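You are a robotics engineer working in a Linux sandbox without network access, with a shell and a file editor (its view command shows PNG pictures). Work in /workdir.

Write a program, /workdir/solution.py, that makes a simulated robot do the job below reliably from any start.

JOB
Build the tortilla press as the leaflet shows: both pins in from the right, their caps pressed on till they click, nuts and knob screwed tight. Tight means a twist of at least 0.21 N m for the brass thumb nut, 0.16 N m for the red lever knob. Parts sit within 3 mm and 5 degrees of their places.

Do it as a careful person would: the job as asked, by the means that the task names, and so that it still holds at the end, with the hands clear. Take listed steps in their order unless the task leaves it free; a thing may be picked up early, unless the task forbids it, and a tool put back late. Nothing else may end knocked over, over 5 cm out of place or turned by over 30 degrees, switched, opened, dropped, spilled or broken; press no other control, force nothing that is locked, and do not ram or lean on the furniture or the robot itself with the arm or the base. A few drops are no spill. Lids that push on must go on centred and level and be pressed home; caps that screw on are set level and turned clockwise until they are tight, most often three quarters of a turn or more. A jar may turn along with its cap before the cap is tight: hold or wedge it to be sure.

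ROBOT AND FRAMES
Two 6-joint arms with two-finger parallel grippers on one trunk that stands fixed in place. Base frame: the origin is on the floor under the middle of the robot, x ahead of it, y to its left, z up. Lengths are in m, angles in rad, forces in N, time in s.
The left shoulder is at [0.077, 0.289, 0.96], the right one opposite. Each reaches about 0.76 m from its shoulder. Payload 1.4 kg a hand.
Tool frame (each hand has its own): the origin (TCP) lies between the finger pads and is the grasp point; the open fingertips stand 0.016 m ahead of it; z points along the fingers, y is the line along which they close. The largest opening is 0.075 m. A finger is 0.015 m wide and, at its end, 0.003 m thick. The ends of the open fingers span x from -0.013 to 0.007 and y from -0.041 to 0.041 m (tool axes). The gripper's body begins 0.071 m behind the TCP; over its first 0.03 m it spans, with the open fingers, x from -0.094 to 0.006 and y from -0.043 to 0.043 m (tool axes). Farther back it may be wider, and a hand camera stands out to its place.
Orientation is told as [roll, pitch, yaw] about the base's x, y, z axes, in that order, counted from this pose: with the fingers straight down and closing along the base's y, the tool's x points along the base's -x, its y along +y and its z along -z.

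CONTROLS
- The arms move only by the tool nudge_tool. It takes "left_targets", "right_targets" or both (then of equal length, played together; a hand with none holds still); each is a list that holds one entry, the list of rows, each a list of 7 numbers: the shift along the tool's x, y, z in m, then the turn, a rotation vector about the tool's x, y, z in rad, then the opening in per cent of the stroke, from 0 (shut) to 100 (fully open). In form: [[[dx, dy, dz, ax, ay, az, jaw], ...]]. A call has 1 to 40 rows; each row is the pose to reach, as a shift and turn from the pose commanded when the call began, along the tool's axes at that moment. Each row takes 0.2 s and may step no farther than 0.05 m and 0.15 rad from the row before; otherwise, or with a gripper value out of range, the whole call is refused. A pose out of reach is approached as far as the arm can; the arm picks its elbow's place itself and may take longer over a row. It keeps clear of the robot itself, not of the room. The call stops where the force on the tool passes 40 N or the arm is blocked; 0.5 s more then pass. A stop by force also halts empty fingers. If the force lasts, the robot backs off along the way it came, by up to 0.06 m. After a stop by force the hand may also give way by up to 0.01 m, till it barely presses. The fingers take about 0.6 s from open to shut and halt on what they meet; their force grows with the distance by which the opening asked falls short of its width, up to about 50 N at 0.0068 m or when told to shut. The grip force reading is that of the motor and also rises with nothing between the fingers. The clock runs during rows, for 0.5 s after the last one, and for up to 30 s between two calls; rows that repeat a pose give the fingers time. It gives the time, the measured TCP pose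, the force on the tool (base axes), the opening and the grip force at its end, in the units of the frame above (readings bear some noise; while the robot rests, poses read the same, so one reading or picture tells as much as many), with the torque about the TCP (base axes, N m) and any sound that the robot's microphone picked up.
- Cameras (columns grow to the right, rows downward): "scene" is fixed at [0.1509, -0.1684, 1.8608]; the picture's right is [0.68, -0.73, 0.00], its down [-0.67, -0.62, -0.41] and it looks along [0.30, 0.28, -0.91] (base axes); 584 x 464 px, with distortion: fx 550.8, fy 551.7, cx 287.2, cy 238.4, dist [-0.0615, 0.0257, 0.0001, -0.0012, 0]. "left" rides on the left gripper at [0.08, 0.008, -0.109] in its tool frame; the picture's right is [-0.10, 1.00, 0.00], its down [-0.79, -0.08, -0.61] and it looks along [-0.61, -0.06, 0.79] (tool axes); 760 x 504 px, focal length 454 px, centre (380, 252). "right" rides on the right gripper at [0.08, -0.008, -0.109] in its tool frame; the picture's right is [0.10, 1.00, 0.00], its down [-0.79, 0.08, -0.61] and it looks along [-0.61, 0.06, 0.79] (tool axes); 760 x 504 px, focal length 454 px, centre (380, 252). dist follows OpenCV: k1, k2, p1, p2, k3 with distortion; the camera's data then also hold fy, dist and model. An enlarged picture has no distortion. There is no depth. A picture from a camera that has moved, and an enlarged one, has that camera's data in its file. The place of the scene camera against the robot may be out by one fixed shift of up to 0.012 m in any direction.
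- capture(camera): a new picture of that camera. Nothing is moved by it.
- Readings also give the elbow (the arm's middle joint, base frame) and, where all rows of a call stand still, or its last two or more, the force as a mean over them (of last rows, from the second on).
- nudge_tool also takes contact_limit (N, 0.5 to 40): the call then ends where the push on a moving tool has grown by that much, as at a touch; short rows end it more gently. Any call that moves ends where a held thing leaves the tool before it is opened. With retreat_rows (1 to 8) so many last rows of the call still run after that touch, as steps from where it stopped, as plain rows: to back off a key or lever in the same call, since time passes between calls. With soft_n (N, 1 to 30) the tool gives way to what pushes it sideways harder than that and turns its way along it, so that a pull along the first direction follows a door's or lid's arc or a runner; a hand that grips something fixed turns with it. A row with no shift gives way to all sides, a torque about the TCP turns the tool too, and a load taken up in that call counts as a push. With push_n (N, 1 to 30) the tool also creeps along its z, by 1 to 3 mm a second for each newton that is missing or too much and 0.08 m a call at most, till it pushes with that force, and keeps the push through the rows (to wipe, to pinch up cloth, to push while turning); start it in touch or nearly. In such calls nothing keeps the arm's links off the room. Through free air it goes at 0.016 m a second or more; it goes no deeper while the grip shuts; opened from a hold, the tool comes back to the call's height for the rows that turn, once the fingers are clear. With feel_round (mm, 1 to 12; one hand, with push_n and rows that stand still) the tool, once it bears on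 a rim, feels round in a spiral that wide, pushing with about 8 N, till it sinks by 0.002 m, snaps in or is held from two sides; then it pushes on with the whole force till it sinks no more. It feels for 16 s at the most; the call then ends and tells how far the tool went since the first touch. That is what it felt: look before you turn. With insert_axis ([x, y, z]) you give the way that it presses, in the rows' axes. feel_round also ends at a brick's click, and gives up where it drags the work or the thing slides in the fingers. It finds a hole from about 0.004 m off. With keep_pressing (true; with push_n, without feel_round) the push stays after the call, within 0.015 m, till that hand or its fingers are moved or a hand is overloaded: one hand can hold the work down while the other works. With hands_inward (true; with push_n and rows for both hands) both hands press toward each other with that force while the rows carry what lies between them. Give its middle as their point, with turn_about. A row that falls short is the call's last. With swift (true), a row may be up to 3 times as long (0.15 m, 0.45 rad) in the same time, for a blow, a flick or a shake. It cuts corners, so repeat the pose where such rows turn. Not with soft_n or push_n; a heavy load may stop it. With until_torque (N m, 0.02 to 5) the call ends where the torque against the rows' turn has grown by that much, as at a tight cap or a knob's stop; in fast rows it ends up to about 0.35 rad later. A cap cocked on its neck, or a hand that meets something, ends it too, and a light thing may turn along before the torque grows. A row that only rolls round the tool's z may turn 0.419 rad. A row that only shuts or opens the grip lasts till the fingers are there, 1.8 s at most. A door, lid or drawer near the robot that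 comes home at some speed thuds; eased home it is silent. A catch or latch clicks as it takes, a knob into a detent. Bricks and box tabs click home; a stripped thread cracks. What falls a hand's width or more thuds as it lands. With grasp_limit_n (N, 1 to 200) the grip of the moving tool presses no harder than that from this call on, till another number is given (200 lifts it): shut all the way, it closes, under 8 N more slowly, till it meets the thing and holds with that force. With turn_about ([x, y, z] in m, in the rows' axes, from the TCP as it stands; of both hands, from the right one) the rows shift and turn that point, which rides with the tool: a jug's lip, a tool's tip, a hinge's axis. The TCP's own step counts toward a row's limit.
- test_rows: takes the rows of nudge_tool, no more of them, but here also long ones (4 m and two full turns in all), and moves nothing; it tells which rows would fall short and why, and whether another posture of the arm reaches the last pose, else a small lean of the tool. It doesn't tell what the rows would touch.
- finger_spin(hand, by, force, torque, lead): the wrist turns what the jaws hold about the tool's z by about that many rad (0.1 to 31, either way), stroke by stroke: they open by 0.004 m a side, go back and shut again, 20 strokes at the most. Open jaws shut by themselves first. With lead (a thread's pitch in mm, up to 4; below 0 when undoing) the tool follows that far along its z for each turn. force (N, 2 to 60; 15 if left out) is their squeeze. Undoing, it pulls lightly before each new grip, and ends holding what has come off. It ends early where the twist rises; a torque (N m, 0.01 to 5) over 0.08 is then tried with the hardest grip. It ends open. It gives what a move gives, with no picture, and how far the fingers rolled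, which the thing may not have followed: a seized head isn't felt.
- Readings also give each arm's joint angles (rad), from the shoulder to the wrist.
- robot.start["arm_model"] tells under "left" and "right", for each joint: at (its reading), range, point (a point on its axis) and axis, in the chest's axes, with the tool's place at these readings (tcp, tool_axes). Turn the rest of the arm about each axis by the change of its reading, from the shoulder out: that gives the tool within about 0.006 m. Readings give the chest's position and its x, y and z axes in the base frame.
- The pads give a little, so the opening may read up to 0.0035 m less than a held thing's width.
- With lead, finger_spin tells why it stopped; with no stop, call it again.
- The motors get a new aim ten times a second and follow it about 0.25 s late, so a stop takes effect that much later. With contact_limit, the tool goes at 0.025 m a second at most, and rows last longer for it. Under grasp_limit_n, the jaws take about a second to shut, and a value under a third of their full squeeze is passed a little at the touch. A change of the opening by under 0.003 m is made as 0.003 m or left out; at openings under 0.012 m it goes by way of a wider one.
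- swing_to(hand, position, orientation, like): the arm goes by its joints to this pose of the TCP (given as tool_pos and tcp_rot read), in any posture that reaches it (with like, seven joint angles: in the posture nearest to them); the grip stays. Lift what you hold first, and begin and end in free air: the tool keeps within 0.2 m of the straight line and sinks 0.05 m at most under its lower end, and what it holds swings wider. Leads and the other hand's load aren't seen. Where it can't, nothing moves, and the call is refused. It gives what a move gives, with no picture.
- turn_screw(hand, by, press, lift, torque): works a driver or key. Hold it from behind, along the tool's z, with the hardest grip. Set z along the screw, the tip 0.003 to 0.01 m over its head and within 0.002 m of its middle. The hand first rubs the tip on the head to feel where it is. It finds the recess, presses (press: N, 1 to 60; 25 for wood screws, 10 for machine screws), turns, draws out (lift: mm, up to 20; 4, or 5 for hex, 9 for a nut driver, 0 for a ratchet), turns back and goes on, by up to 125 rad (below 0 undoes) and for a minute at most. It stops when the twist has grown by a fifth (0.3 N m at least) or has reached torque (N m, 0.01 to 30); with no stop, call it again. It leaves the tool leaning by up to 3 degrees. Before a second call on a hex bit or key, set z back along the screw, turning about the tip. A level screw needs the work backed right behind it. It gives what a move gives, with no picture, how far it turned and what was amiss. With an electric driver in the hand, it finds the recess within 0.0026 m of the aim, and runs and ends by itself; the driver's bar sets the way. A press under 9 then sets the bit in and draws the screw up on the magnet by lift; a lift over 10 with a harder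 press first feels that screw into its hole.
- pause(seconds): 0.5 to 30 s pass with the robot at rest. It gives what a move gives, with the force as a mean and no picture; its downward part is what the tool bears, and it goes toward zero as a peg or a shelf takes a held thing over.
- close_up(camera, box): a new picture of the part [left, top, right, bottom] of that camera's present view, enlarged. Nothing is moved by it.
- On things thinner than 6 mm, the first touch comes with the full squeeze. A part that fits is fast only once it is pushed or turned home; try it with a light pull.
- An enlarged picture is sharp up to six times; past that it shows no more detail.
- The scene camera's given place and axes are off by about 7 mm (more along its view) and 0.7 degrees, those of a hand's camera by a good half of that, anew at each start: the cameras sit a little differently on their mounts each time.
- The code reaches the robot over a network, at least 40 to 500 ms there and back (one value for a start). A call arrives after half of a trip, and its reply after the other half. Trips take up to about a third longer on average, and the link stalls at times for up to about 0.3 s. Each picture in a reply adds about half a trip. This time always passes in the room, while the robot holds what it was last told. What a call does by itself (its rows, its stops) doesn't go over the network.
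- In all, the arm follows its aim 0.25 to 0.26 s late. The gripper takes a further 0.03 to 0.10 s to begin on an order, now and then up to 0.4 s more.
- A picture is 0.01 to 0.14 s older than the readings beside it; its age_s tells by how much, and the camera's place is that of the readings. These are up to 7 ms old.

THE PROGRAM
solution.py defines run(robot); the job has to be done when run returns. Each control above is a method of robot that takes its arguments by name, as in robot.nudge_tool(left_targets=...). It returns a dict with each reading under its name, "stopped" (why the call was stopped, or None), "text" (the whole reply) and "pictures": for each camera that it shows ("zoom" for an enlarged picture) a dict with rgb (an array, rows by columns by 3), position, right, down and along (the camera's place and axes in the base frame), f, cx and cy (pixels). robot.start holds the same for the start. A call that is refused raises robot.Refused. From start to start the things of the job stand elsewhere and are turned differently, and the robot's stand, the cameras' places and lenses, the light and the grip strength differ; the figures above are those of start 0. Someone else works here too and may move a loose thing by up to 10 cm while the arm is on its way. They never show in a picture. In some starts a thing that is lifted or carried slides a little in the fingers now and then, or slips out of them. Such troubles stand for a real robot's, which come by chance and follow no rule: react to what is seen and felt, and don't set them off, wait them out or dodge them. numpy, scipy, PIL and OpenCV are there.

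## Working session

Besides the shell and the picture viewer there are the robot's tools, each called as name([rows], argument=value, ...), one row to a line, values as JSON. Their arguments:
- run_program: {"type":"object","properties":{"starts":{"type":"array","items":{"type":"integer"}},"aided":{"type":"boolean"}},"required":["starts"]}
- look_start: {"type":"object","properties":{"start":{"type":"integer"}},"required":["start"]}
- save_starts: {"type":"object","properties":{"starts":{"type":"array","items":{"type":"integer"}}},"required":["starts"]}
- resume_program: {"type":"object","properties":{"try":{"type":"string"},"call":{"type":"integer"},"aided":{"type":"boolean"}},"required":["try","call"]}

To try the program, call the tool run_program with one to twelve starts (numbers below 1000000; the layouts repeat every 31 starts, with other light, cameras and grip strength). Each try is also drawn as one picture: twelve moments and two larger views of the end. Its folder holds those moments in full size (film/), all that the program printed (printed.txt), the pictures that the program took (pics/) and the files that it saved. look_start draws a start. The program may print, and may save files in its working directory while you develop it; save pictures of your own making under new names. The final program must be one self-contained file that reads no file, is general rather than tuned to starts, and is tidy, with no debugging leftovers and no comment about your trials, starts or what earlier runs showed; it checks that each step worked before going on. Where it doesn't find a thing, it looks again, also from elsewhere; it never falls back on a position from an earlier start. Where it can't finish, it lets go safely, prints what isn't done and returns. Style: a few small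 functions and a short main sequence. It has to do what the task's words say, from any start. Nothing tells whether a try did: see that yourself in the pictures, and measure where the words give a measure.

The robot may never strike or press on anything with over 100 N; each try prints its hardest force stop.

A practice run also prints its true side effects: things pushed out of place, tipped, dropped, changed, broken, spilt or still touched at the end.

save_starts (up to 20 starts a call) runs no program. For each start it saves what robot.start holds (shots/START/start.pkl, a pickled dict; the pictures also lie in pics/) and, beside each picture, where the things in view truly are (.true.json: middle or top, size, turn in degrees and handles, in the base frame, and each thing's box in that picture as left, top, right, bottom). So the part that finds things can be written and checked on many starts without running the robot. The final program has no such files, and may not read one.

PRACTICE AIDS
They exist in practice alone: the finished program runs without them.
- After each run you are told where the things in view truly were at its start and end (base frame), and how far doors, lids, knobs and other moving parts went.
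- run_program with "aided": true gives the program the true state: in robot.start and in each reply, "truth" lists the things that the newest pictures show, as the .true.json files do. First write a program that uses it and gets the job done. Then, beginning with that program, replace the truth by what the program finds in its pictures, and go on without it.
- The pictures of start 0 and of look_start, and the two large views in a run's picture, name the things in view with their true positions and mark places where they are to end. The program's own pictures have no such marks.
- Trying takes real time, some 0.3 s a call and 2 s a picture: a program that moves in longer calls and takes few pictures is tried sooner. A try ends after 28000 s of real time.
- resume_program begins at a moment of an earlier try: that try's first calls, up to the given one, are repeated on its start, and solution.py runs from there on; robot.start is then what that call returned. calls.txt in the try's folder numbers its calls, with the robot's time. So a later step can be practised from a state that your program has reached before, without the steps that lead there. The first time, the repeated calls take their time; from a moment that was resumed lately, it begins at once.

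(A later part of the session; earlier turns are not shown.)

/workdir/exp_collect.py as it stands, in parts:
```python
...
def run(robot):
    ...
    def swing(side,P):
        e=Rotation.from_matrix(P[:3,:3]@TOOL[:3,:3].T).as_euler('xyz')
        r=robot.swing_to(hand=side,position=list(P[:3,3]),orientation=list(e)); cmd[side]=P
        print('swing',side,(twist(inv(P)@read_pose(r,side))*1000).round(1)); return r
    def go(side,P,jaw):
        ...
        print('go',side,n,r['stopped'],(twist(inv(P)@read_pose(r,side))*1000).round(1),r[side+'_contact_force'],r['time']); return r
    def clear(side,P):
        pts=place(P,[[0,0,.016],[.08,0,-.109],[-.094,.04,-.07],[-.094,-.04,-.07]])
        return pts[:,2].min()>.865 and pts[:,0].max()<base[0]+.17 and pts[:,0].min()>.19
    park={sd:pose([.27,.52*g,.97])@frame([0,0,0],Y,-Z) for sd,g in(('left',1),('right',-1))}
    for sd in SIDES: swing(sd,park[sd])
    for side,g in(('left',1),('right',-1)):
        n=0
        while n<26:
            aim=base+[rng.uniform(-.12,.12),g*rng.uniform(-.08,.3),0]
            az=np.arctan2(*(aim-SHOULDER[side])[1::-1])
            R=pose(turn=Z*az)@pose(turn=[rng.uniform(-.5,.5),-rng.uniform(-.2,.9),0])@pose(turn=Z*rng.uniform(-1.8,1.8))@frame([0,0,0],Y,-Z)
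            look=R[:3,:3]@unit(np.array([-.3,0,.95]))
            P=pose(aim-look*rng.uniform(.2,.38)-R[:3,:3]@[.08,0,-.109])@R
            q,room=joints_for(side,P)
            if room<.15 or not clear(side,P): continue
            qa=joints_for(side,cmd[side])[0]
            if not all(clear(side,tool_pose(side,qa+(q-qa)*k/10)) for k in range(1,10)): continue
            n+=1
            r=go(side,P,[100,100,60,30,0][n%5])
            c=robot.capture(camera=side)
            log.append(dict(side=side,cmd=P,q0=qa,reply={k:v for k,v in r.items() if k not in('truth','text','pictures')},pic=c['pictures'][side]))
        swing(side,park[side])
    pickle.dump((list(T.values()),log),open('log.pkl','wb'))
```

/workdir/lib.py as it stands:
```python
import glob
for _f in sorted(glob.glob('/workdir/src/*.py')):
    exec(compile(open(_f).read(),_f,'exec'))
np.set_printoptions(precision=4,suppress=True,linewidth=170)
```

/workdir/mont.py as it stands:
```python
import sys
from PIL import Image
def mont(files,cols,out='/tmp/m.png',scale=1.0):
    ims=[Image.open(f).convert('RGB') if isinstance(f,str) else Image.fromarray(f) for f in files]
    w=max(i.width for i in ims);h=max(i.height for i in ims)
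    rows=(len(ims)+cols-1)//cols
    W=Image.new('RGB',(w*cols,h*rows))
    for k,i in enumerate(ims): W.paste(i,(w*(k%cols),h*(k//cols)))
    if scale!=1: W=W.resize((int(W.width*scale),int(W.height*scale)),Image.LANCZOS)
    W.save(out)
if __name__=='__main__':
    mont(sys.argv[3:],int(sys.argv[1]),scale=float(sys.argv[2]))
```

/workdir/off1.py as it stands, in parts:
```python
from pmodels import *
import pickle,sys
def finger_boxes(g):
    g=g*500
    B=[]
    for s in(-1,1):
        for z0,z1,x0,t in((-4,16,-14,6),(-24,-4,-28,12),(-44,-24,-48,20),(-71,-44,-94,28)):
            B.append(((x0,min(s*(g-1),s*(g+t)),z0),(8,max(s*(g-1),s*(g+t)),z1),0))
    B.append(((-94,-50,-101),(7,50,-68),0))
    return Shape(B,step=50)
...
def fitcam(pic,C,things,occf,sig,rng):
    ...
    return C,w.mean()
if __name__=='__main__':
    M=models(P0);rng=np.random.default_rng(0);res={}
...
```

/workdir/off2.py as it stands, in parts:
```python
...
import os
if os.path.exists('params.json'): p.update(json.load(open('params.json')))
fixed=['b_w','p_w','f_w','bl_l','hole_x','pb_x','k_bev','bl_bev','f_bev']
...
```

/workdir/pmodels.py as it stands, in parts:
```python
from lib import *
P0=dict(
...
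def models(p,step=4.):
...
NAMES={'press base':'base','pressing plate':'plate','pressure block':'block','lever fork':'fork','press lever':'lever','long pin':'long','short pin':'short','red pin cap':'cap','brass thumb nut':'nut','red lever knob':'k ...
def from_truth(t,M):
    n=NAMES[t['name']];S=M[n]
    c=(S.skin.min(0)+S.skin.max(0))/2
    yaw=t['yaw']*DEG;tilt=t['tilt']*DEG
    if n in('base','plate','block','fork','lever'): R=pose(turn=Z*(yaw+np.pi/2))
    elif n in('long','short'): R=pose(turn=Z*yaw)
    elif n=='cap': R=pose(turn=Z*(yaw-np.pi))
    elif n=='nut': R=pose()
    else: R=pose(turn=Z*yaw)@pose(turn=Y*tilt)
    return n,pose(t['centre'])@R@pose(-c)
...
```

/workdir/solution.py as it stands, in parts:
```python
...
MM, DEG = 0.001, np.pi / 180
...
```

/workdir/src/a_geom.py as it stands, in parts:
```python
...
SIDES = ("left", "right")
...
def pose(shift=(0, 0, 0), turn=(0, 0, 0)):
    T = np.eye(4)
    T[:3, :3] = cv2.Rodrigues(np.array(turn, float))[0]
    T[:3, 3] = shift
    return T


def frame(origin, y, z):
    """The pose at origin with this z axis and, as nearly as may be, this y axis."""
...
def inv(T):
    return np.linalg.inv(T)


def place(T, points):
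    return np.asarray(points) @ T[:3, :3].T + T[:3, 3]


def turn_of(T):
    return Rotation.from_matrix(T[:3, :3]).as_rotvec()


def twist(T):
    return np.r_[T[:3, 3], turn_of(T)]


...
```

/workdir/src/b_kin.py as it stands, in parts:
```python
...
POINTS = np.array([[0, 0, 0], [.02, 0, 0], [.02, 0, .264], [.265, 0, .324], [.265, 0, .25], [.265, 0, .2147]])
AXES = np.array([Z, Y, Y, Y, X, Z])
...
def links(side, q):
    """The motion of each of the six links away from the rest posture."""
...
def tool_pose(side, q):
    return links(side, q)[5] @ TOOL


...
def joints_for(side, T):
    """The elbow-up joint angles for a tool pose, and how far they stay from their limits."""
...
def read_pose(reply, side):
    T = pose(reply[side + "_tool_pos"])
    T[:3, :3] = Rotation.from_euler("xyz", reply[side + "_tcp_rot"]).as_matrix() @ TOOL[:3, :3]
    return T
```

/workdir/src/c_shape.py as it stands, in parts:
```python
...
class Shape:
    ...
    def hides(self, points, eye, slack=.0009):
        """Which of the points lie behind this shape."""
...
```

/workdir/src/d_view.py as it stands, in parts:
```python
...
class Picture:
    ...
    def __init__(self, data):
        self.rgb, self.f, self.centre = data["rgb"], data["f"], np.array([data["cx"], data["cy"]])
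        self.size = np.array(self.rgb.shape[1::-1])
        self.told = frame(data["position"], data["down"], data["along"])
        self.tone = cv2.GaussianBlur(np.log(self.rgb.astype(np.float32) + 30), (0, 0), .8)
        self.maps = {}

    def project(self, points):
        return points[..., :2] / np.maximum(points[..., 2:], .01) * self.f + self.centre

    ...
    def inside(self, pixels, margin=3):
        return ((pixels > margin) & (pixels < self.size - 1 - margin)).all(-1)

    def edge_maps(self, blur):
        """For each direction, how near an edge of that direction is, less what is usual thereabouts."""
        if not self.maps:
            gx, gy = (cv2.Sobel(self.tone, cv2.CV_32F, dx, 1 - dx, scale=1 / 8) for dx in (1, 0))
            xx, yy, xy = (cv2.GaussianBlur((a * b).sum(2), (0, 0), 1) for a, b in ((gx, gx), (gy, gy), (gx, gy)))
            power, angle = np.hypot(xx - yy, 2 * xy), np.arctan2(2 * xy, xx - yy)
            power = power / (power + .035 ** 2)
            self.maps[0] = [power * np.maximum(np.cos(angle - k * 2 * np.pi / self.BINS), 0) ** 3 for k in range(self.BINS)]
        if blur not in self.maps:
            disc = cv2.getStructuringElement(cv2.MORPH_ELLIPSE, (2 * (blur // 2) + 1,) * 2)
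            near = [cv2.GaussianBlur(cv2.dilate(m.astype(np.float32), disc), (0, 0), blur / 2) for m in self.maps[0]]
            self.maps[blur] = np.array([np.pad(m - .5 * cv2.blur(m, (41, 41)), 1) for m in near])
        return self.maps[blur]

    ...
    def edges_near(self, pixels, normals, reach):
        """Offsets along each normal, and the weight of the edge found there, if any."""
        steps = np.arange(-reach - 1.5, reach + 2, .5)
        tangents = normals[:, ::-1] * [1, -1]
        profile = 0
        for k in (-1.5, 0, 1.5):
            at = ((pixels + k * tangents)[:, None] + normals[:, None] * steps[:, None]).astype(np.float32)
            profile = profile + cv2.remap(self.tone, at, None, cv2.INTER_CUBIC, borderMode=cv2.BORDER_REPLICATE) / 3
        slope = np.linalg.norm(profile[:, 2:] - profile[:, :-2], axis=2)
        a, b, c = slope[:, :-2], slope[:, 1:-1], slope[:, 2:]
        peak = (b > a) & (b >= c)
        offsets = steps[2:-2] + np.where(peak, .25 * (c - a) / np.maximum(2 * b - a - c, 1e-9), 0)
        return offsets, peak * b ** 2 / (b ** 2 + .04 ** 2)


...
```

```bash
cd /workdir; cat > off3.py <<'E'
from off1 import *
from scipy.optimize import least_squares
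res=pickle.load(open('off2.pkl','rb'))
data={}
for s in res:
    log=pickle.load(open(f'runs/005_start{s}/log.pkl','rb'))[1]
    for e,(C,q) in zip(log,res[s][1]):
        pic_told=frame(e['pic']['position'],e['pic']['down'],e['pic']['along'])
        data.setdefault((s,e['side']),[]).append((e,pic_told,C))
MT={}
for side in SIDES:
    L=[inv(read_pose(e['reply'],side))@t for (s,sd),v in data.items() if sd==side for e,t,C in v]
    tw=np.array([twist(x) for x in L]);MT[side]=pose(tw.mean(0)[:3],tw.mean(0)[3:]);print(side,tw.mean(0).round(5).tolist(),tw.std(0))
out={}
for (s,side),v in data.items():
    qs=np.array([joints_for(side,t@inv(MT[side]))[0] for e,t,C in v])
    out[s,side]=(qs,[C for e,t,C in v],np.array([e['q0'] for e,t,C in v]))
    dq=np.array([joints_for(side,C@inv(MT[side]))[0] for e,t,C in v])-qs
    print(s,side,'dq mean',(dq.mean(0)*1000).round(0),'std',(dq.std(0)*1000).round(1))
pickle.dump((out,MT),open('off3.pkl','wb'))
def gravity(side,q):
    ch=links(side,q);tau=np.zeros(6)
    ms=[(1,1.2,[.02,0,.13]),(2,.9,[.14,0,.31]),(3,.45,[.28,0,.29]),(4,.4,[.265,0,.24]),(5,.7,[.265,0,.17])]
    for j in range(6):
        a=ch[j][:3,:3]@AXES[j];p=place(ch[j],POINTS[j])
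        for l,m,c in ms:
            if l>=j: tau[j]+=a@np.cross(place(ch[l],c)-p,[0,0,-9.81*m])
    return tau
for key,(qs,Cs,q0) in out.items():
    side=key[1];G=np.array([gravity(side,q) for q in qs]);sg=np.sign(qs-q0)
    def resid(x,mode):
        Mo=MT[side]@pose(x[6:9],x[9:12]);R=[]
        for q,C,g,s_ in zip(qs,Cs,G,sg):
            dq=x[:6].copy()
            if mode>0: dq+=x[12:18]*g
            if mode>1: dq+=x[18:24]*np.tanh(g/.05)+x[24:30]*s_
            R.append(joints_for(side,C@inv(Mo))[0]-q-dq)
        return np.array(R)
    for mode in(0,1,2):
        f=least_squares(lambda x:np.r_[resid(x,mode).ravel()/.003,x[6:9]/.004,x[9:12]/.01,x[:6]/.1,x[12:]/.1],np.zeros(30),loss='soft_l1')
        print(key,mode,'rms mrad',(resid(f.x,mode).std(0)*1000).round(1))
    print('    off',(f.x[:6]*1000).round(0),'mount',(f.x[6:12]*1000).round(1),'\n    flex',(f.x[12:18]*1000).round(1),'lash',(f.x[18:24]*1000).round(1),'dir',(f.x[24:]*1000).round(1))
E
python3 off3.py
```

```text
left [0.08024, 0.00808, -0.10893, -0.49679, -0.54725, 1.60224] [0.0008 0.0007 0.0003 0.0013 0.0013 0.0009]
right [0.07986, -0.00787, -0.10919, -0.53427, -0.48408, 1.41584] [0.0006 0.0006 0.0004 0.0011 0.0014 0.001 ]
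4 left dq mean [  0.  16. -23.  33.  -2. -26.] std [11.9 20.8 33.2 26.7 10.2 10. ]
4 right dq mean [ -9. -26.   6.  14.  -6.  47.] std [ 7.3 15.1 31.4 22.3  5.7  7.8]
13 left dq mean [   6.   -4.  -12.   26.  -32. -109.] std [10.6 31.8 47.2 31.5 11.4  9.7]
13 right dq mean [-14.   4.  16.  -5.  23. -16.] std [ 7.  12.5 24.9 16.4  4.9  6.4]
1 left dq mean [  7. -18.  29. -25.  -2.   1.] std [ 8.  14.4 22.2 15.2  7.5  7.3]
1 right dq mean [ 12. -20.  41. -53. -11. -18.] std [10.  10.1 14.6 11.3  9.4  9.2]
(4, 'left') 0 rms mrad [ 8.5 21.6 34.2 26.4 10.4  8.2]
(4, 'left') 1 rms mrad [ 8.5 21.3 29.9 24.6 10.7  8.1]
(4, 'left') 2 rms mrad [ 8.2 21.  30.3 24.9 11.1  8. ]
    off [  -1.    5. -117.   57.    2.  -25.] mount [-0.6 -2.6  0.5 -3.4 -2.2 -0.9] 
    flex [ -0.    2.2  37.3 -27.3   6.8  -0. ] lash [  -0.     5.2 -117.1    3.1   -2.3   -0. ] dir [-4.6 -1.4  3.6  3.2 -1.5 -0.1]
(4, 'right') 0 rms mrad [3.3 5.8 9.1 9.6 3.5 4.7]
(4, 'right') 1 rms mrad [3.3 4.7 9.  9.5 2.8 4.7]
(4, 'right') 2 rms mrad [3.2 4.5 8.6 9.4 2.7 4.7]
    off [  5.  -7.  -1.  -2. -11.  36.] mount [-4.3  3.1 -7.7 -4.3 -1.8  1.2] 
    flex [0.  0.9 2.1 7.4 4.5 0. ] lash [  0.   -7.1  -1.5 -13.2   0.2  -0. ] dir [-0.9  1.8  2.4  1.7 -1.8 -1.2]
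(13, 'left') 0 rms mrad [ 6.1 30.5 46.2 32.  11.4  8.5]
(13, 'left') 1 rms mrad [ 6.  30.2 45.9 31.9 11.1  8.2]
(13, 'left') 2 rms mrad [ 5.4 30.  47.  31.3 10.5  7.9]
    off [   5.   -1.  -92.   36.  -28. -107.] mount [-0.3 -1.1 -4.4 -1.9 -1.7 -0.2] 
    flex [ -0.    2.5  30.2 -15.6  10.   -0. ] lash [  0.   -1.2 -91.8  -3.8  -3.7   0. ] dir [ 2.7 -1.6  4.7 -1.7  1.  -2.5]
(13, 'right') 0 rms mrad [ 3.7  7.  14.4 12.2  3.4  3.1]
(13, 'right') 1 rms mrad [ 3.9  6.1 14.3 11.4  2.7  3.3]
(13, 'right') 2 rms mrad [ 4.1  5.2 14.2 11.1  2.7  3.3]
    off [-14.  -9.   2.  -0.  19. -17.] mount [ 0.6 -5.8 -1.   4.   3.7  2.5] 
    flex [-0.   2.5 -0.8 13.7 13.  -0. ] lash [ 0.  -8.7  2.2 -1.1 -0.1  0. ] dir [-0.  -3.7  0.2  1.3  0.4 -1.1]
(1, 'left') 0 rms mrad [5.9 6.  9.4 9.4 5.5 5.4]
(1, 'left') 1 rms mrad [6.  5.9 8.2 6.5 5.1 5.4]
(1, 'left') 2 rms mrad [5.4 6.  7.4 5.9 4.4 5.3]
    off [ -2.  -9.  70. -39.   4.   9.] mount [ 4.6 -0.1 -1.3 -2.5 -0.2 -3.4] 
    flex [ -0.    0.2 -21.2  18.4 -38.   -0. ] lash [-0.  -8.6 70.2  3.8  4.6 -0. ] dir [ 1.5 -0.5 -3.6  0.  -1.1  1.4]
(1, 'right') 0 rms mrad [ 7.3 10.7 17.3 12.5  6.3  6.3]
(1, 'right') 1 rms mrad [ 7.2 11.1 17.2 10.4  6.2  6.1]
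(1, 'right') 2 rms mrad [ 7.3 10.8 13.7  8.7  6.1  6. ]
    off [ 12. -15.  56. -71. -11. -16.] mount [-0.4  1.6 -0.   3.9  1.1  1.5] 
    flex [  0.    1.1 -11.9  30.8 -16.   -0. ] lash [ -0.  -14.6  56.1  -9.9   0.9   0. ] dir [ 3.9  0.1 -6.8 -2.4 -1.7 -2.3]
```

```bash
cd /workdir; cat > off4.py <<'E'
from off1 import *
from scipy.optimize import least_squares
out,MT=pickle.load(open('off3.pkl','rb'))
def gravity(side,q):
    ch=links(side,q);tau=np.zeros(6)
    ms=[(1,1.2,[.02,0,.13]),(2,.9,[.14,0,.31]),(3,.45,[.28,0,.29]),(4,.4,[.265,0,.24]),(5,.7,[.265,0,.17])]
    for j in range(6):
        a=ch[j][:3,:3]@AXES[j];p=place(ch[j],POINTS[j])
        for l,m,c in ms:
            if l>=j: tau[j]+=a@np.cross(place(ch[l],c)-p,[0,0,-9.81*m])
    return tau
for key,(qs,Cs,q0) in out.items():
    side=key[1];G=np.array([gravity(side,q) for q in qs]);sg=np.sign(qs-q0)
    def resid(x,mode):
        Mo=MT[side]@pose(x[6:9],x[9:12]);R=[]
        for q,C,g,s_ in zip(qs,Cs,G,sg):
            dq=x[:6].copy()
            if mode>0: dq+=x[12:18]*g
            if mode>1: dq+=x[18:24]*np.tanh(g/.05)*[0,0,0,1,1,1]+x[24:30]*s_
            A=pose(x[30:33],[0,0,x[33]])@tool_pose(side,q+dq)@Mo
            far=pose([0,-.05,.25])
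            A=A@far;B=C@far
            R.append(np.r_[B[:3,3]-A[:3,3],turn_of(B@inv(A))])
        return np.array(R)
    for mode in(0,1,2):
        f=least_squares(lambda x:np.r_[(resid(x,mode)/([.001]*3+[.005]*3)).ravel(),x[6:9]/.004,x[9:12]/.01,x[:6]/.1,x[12:30]/.03,x[30:33]/.001,x[33]/.005],np.zeros(34),loss='soft_l1')
        r=resid(f.x,mode)
        print(key,mode,'mad mm,mrad',(np.median(abs(r),0)*1480).round(1),'max',(abs(r).max(0)*1000).round(0))
        if mode<2: print('    off',(f.x[:6]*1000).round(0),'mount',(f.x[6:12]*1000).round(1),'flex',(f.x[12:18]*1000).round(1))
    print('    lash',(f.x[18:24]*1000).round(1),'dir',(f.x[24:30]*1000).round(1))
E
python3 off4.py
```

```text
(4, 'left') 0 mad mm,mrad [1.3 0.9 0.8 3.8 3.3 3.9] max [ 5.  2.  4. 19. 48. 20.]
    off [ 24.  -4.  11.  23.   2. -22.] mount [ 0.1  1.6 -5.8  0.  -1.  -0.6] flex [ 0.  0.  0. -0.  0. -0.]
(4, 'left') 1 mad mm,mrad [0.8 1.1 0.7 4.4 3.9 4. ] max [ 4.  2.  4. 17. 51. 19.]
    off [ 25. -19.   9.  24.   1. -22.] mount [ 0.1  0.2 -3.1  1.6 -1.3 -0.8] flex [ 0.   1.1  0.2 12.2 14.  -0. ]
(4, 'left') 2 mad mm,mrad [0.6 0.4 0.5 4.5 3.4 3.5] max [ 4.  1.  4. 20. 50. 16.]
    lash [-0.   0.  -0.   2.4  3.  -0. ] dir [-2.3 -1.2 -0.1 -0.1 -2.1 -0.3]
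(4, 'right') 0 mad mm,mrad [0.8 0.7 0.5 2.8 3.8 2.2] max [ 2.  6.  4. 16.  7. 10.]
    off [  2.   1.  10. -18.  -9.  41.] mount [-4.3  4.6 -9.8 -3.4 -2.9  0.3] flex [ 0.  0. -0.  0. -0. -0.]
(4, 'right') 1 mad mm,mrad [0.8 0.5 0.5 1.6 2.4 2.5] max [ 3.  5.  4. 12.  8. 10.]
    off [ -0. -19.  16. -19.  -8.  40.] mount [-4.5  3.3 -8.2 -4.2 -1.9  1.1] flex [ 0.   1.1 -0.   8.1 14.  -0. ]
(4, 'right') 2 mad mm,mrad [0.7 0.6 0.5 1.3 2.7 2.4] max [ 2.  5.  4. 13.  9.  9.]
    lash [-0.  -0.  -0.  -1.7  2.3 -0. ] dir [-1.  -0.9 -0.6 -0.2 -1.2 -0.2]
(13, 'left') 0 mad mm,mrad [0.9 1.  1.4 5.  4.4 3.9] max [ 6.  2.  8. 16. 49. 14.]
    off [  26.    1.    2.   10.  -32. -111.] mount [-1.2  1.1 -8.5  0.5 -0.2  2. ] flex [ 0.  0. -0. -0.  0.  0.]
(13, 'left') 1 mad mm,mrad [0.6 1.1 1.  5.1 3.7 3.7] max [ 6.  2.  8. 16. 48. 15.]
    off [  28.  -12.    2.   11.  -32. -110.] mount [-1.2  0.6 -7.8  0.5 -0.3  1.8] flex [ 0.   1.  -0.   7.6  3.8  0. ]
(13, 'left') 2 mad mm,mrad [0.6 1.2 1.  5.2 3.1 2.8] max [ 6.  2.  8. 15. 47. 13.]
    lash [-0.   0.   0.   2.8 -1.6  0. ] dir [-0.6  0.9  0.7  0.2 -0.7 -2.3]
(13, 'right') 0 mad mm,mrad [0.8 0.9 0.7 2.6 2.8 2.2] max [ 2.  1.  2.  7. 20.  5.]
    off [ -9.  10.  -2.   5.  16. -22.] mount [ 0.6 -3.4 -1.3  2.8  5.   3.4] flex [ 0. -0. -0. -0. -0. -0.]
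(13, 'right') 1 mad mm,mrad [0.7 1.  0.6 1.3 1.3 2.5] max [ 2.  1.  1.  4. 15.  4.]
    off [-10.  -5.   8.   2.  16. -22.] mount [ 0.7 -4.5  0.3  3.   4.3  2.8] flex [-0.   0.7 -0.9  9.3 14.  -0. ]
(13, 'right') 2 mad mm,mrad [0.7 0.7 0.5 1.2 1.7 2.4] max [ 2.  1.  2.  4. 14.  4.]
    lash [-0.   0.  -0.   0.2  1.6 -0. ] dir [-0.7 -0.9  0.4  0.5 -1.3  0.5]
(1, 'left') 0 mad mm,mrad [0.7 0.9 1.1 4.8 2.6 1.7] max [ 2.  2.  3.  9. 10.  4.]
    off [-10.   1.   4. -18.   2.   4.] mount [ 3.5 -1.1  0.  -3.5 -1.  -3.7] flex [ 0. -0. -0. -0.  0. -0.]
(1, 'left') 1 mad mm,mrad [1.  0.8 0.7 4.6 2.6 1.6] max [2. 2. 2. 8. 8. 4.]
    off [ -7. -15.   5. -17.   2.   4.] mount [ 3.5 -1.1  0.2 -3.1 -0.8 -3.5] flex [ 0.   1.3  0.4  7.1 -2.2  0. ]
(1, 'left') 2 mad mm,mrad [0.5 0.6 0.5 4.3 2.2 2.1] max [1. 1. 2. 8. 5. 5.]
    lash [-0.  -0.  -0.   3.4  3.7 -0. ] dir [-1.6 -0.3 -0.1  0.2 -0.8  0.4]
(1, 'right') 0 mad mm,mrad [0.4 0.9 0.6 2.8 4.6 3.3] max [ 3.  2.  3.  9. 12.  7.]
    off [ 28.   3.   3. -40.  -2.  -6.] mount [-0.2 -0.5  2.7  5.1 -2.2 -1.4] flex [-0. -0.  0.  0.  0. -0.]
(1, 'right') 1 mad mm,mrad [0.6 0.5 0.6 2.3 3.2 3.5] max [ 3.  3.  2.  6. 13.  7.]
    off [ 25. -13.   5. -42.  -3.  -6.] mount [-0.3 -0.9  3.4  5.3 -1.3 -0.6] flex [ 0.   1.2  0.5  5.4  3.1 -0. ]
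(1, 'right') 2 mad mm,mrad [0.5 0.6 0.7 3.3 2.4 3.4] max [ 3.  2.  2.  5. 12.  7.]
    lash [-0.   0.  -0.  -0.9  1.7  0. ] dir [-0.6  0.1  0.  -0.1 -1.4 -0.6]
```

```bash
cd /workdir; python3 - <<'E'
import re
s=open('src/d_view.py').read()
s=s.replace("self.tone = cv2.GaussianBlur(np.log(self.rgb.astype(np.float32) + 30), (0, 0), .8)","self.soft = cv2.GaussianBlur(self.rgb.astype(np.float32) + 30, (0, 0), .8)")
s=s.replace("cv2.Sobel(self.tone,","cv2.Sobel(np.log(self.soft),").replace("cv2.remap(self.tone,","cv2.remap(self.soft,")
s=s.replace("""        peak = (b > a) & (b >= c)
        offsets = steps[2:-2] + np.where(peak, .25 * (c - a) / np.maximum(2 * b - a - c, 1e-9), 0)
        return offsets, peak * b ** 2 / (b ** 2 + .04 ** 2)""","""        peak = (b > a) & (b >= c)
        offsets = steps[2:-2] + np.where(peak, .25 * (c - a) / np.maximum(2 * b - a - c, 1e-9), 0)
        contrast = b / profile[:, 2:-2].mean(2)
        return offsets, peak * contrast ** 2 / (contrast ** 2 + .04 ** 2)""")
open('src/d_view.py','w').write(s)
c=open('exp_collect.py').read()
c=c.replace("print('swing',side,(twist(inv(P)@read_pose(r,side))*1000).round(1)); ","")
c=re.sub(r"print\('go'.*?; return r","return r",c)
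c=c.replace("while n<26","while n<16").replace("rng.uniform(.2,.38)","rng.uniform(.17,.28)").replace("g*rng.uniform(-.08,.3)","g*rng.uniform(-.05,.36)").replace(">.865",">.86")
c=c.replace("""pic=c['pictures'][side]))
""","""pic=c['pictures'][side],zooms=[]))
            pic=Picture(c['pictures'][side]);mount=inv(read_pose(r,side))@pic.told
            H=finger_boxes(r[side+'_grip_width'])
            C,qual=fitcam(pic,pic.told,things,lambda C:[(H,C@inv(mount))],np.array([.008]*3+[.05]*3),rng)
            log[-1]['C']=C;log[-1]['qual']=qual
            W=np.array([w for w,_ in feats]);pc=place(inv(C),W);u=pic.project(pc)
            ok=pic.inside(u,40)&(pc[:,2]>.05)&(pc[:,2]<.3)&~H.hides(place(mount,pc),mount[:3,3])
            for k in sorted(np.flatnonzero(ok),key=lambda k:(used.get(feats[k][1],0),pc[k,2]))[:4]:
                used[feats[k][1]]=used.get(feats[k][1],0)+1
                w=max(.05*pic.f/pc[k,2],64);h=w*504/760
                cu=np.clip(u[k],[w,h],[760-w,504-h])
                z=robot.close_up(camera=side,box=[int(cu[0]-w),int(cu[1]-h),int(cu[0]+w),int(cu[1]+h)])
                log[-1]['zooms'].append((feats[k][1],z['pictures']['zoom']))
            if n<=5:
                z=robot.close_up(camera=side,box=[200,130,560,370]);log[-1]['zooms'].append(('fingers',z['pictures']['zoom']))
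""")
c=c.replace("    cmd={};","""    M=models(PARAMS);parts=[from_truth(t,M) for t in T.values() if t['name'] in NAMES];things=[(M[n],P) for n,P in parts];used={}
    F={'base':[(108,75,41),(108,-75,41),(-97,68,45),(-97,-68,45)],'plate':[(80,60,11),(80,-60,11),(15,0,45),(-90,0,30)],'block':[(0,0,11)],'fork':[(0,0,70),(0,60,10),(0,-60,10)],'lever':[(0,0,0),(235,0,10)],'long':[(0,0,0),(0,175,0)],'short':[(0,0,0),(0,65,0)],'cap':[(0,11,0)],'nut':[(0,0,10)],'knob':[(0,0,20)]}
    feats=[(place(P,np.array(f)*MM),n+str(i)) for n,P in parts for i,f in enumerate(F[n])]
    cmd={};""")
c=c.replace("{k:v for k,v in r.items() if k not in('truth','text','pictures')}","{k:v for k,v in r.items() if k not in('truth','text','pictures')}")
pm=open('pmodels.py').read().replace('from lib import *','').replace("else: R=pose(turn=Z*yaw)@pose(turn=Y*tilt)","else: R=pose(turn=Z*yaw)@pose(turn=Y*85*DEG)")
open('pmodels.py','w').write('from lib import *'+pm)
o1=open('off1.py').read().replace('from pmodels import *','').split("if __name__")[0]
import glob
open('solution.py','w').write(''.join(open(f).read() for f in sorted(glob.glob('src/*.py')))+pm+o1+'PARAMS='+open('params.json').read()+'\n'+c)
E
```

```text
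(no output)
```

run_program(starts=[12,8], aided=true)

```text
start 12: the program ran to its end; ended at 126 s after 154 calls; force stops 0; side effects: none; picture: runs/006_start12/film.png
truly, at the start (base frame, m): press base middle [0.401, 0.043, 0.772], turned -90.0 degrees; pressing plate middle [0.454, 0.277, 0.774], turned -91.0 degrees; pressure block middle [0.266, 0.251, 0.759], turned -83.0 degrees; lever fork middle [0.505, -0.22, 0.795], turned -90.0 degrees; press lever middle [0.386, 0.424, 0.768], turned -100.0 degrees; long pin middle [0.415, -0.231, 0.764], turned 0.0 degrees; short pin middle [0.355, -0.171, 0.764], turned 0.0 degrees; red pin cap middle [0.354, -0.26, 0.757], turned 180.0 degrees; red pin cap middle [0.354, -0.315, 0.757], turned 180.0 degrees; brass thumb nut middle [0.327, -0.09, 0.75], turned -132.0 degrees; brass thumb nut middle [0.298, -0.157, 0.758], turned -111.0 degrees; red lever knob middle [0.258, -0.325, 0.765], turned 118.0 degrees; black prep board middle [0.4, -0.23, 0.752], turned -90.0 degrees; blue prep board middle [0.411, 0.323, 0.744], turned -91.0 degrees; press leaflet middle [0.697, 0.056, 0.873], turned -93.0 degrees
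truly, at the end (base frame, m): press base middle [0.401, 0.043, 0.772], turned -90.0 degrees; pressing plate middle [0.454, 0.277, 0.774], turned -91.0 degrees; pressure block middle [0.266, 0.251, 0.759], turned -83.0 degrees; lever fork middle [0.505, -0.22, 0.795], turned -90.0 degrees; press lever middle [0.386, 0.424, 0.768], turned -100.0 degrees; long pin middle [0.415, -0.231, 0.764], turned 0.0 degrees; short pin middle [0.355, -0.171, 0.764], turned 0.0 degrees; red pin cap middle [0.354, -0.26, 0.757], turned 180.0 degrees; red pin cap middle [0.354, -0.315, 0.757], turned 180.0 degrees; brass thumb nut middle [0.327, -0.09, 0.75], turned -132.0 degrees; brass thumb nut middle [0.298, -0.157, 0.758], turned -111.0 degrees; red lever knob middle [0.258, -0.325, 0.765], turned 118.0 degrees; blue prep board middle [0.411, 0.323, 0.744], turned -91.0 degrees; red peg middle [0.31, -0.815, 0.748], turned -6.0 degrees; striped tortilla cloth middle [0.58, 0.558, 0.758], its own corners [[0.686, 0.522, 0.744], [0.635, 0.602, 0.747], [0.532, 0.531, 0.748], [0.618, 0.554, 0.762]], 19% lying open; black prep board middle [0.4, -0.23, 0.752], turned -90.0 degrees

start 8: the program ran to its end; ended at 171 s after 168 calls; force stops 0; side effects: none; picture: runs/006_start8/film.png
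truly, at the start (base frame, m): press base middle [0.517, 0.185, 0.772], turned 95.0 degrees; pressing plate middle [0.542, 0.407, 0.774], turned -91.0 degrees; pressure block middle [0.346, 0.342, 0.759], turned -104.0 degrees; lever fork middle [0.605, -0.07, 0.795], turned -90.0 degrees; press lever middle [0.502, 0.548, 0.768], turned -91.0 degrees; long pin middle [0.515, -0.081, 0.764], turned 0.0 degrees; short pin middle [0.455, -0.021, 0.764], turned 0.0 degrees; red pin cap middle [0.454, -0.11, 0.757], turned 180.0 degrees; red pin cap middle [0.454, -0.165, 0.757], turned 180.0 degrees; brass thumb nut middle [0.335, 0.051, 0.75], turned 42.0 degrees; brass thumb nut middle [0.33, -0.065, 0.75], turned 135.0 degrees; red lever knob middle [0.37, -0.166, 0.765], turned 178.0 degrees; red peg middle [0.41, -0.665, 0.748], turned -6.0 degrees; green peg middle [0.415, -0.72, 0.748], turned 5.0 degrees; pink peg middle [0.4, -0.775, 0.748], turned -2.0 degrees; black prep board middle [0.5, -0.08, 0.752], turned -90.0 degrees
truly, at the end (base frame, m): press base middle [0.517, 0.185, 0.772], turned 95.0 degrees; pressing plate middle [0.542, 0.407, 0.774], turned -91.0 degrees; pressure block middle [0.346, 0.342, 0.759], turned -104.0 degrees; lever fork middle [0.605, -0.07, 0.795], turned -90.0 degrees; press lever middle [0.502, 0.548, 0.768], turned -91.0 degrees; long pin middle [0.515, -0.081, 0.764], turned 0.0 degrees; short pin middle [0.455, -0.021, 0.764], turned 0.0 degrees; red pin cap middle [0.454, -0.11, 0.757], turned 180.0 degrees; red pin cap middle [0.454, -0.165, 0.757], turned 180.0 degrees; brass thumb nut middle [0.335, 0.051, 0.75], turned 42.0 degrees; brass thumb nut middle [0.33, -0.065, 0.75], turned 135.0 degrees; red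 lever knob middle [0.37, -0.166, 0.765], turned 178.0 degrees; red peg middle [0.41, -0.665, 0.748], turned -6.0 degrees; blue prep board middle [0.5, 0.453, 0.744], turned -91.0 degrees; green peg middle [0.415, -0.72, 0.748], turned 5.0 degrees; pink peg middle [0.4, -0.775, 0.748], turned -2.0 degrees
```

```bash
cd /workdir; python3 - <<'E'
import pickle,cv2
from mont import mont
best={}
for s in(12,8):
    T,log=pickle.load(open(f'runs/006_start{s}/log.pkl','rb'))
    for e in log:
        for tag,z in e['zooms']: best.setdefault(tag,[]).append(z['rgb'])
print({k:len(v) for k,v in best.items()})
tags=[('base1',0),('base0',1),('base2',1),('plate1',0),('plate2',1),('fork0',0),('fork0',2),('lever0',0),('lever1',0),('short1',0),('cap0',0),('cap0',3),('nut0',1),('knob0',0),('knob0',2),('fingers',2)]
mont([best[t][min(i,len(best[t])-1)] for t,i in tags],4,scale=.62)
E
```

```text
{'plate0': 2, 'fingers': 20, 'base3': 9, 'base1': 11, 'base2': 7, 'plate3': 11, 'lever1': 1, 'block0': 4, 'plate2': 7, 'plate1': 4, 'base0': 11, 'nut0': 8, 'short1': 10, 'short0': 9, 'long1': 11, 'fork0': 11, 'fork2': 7, 'fork1': 7, 'cap0': 16, 'knob0': 7, 'long0': 10, 'lever0': 3}
```

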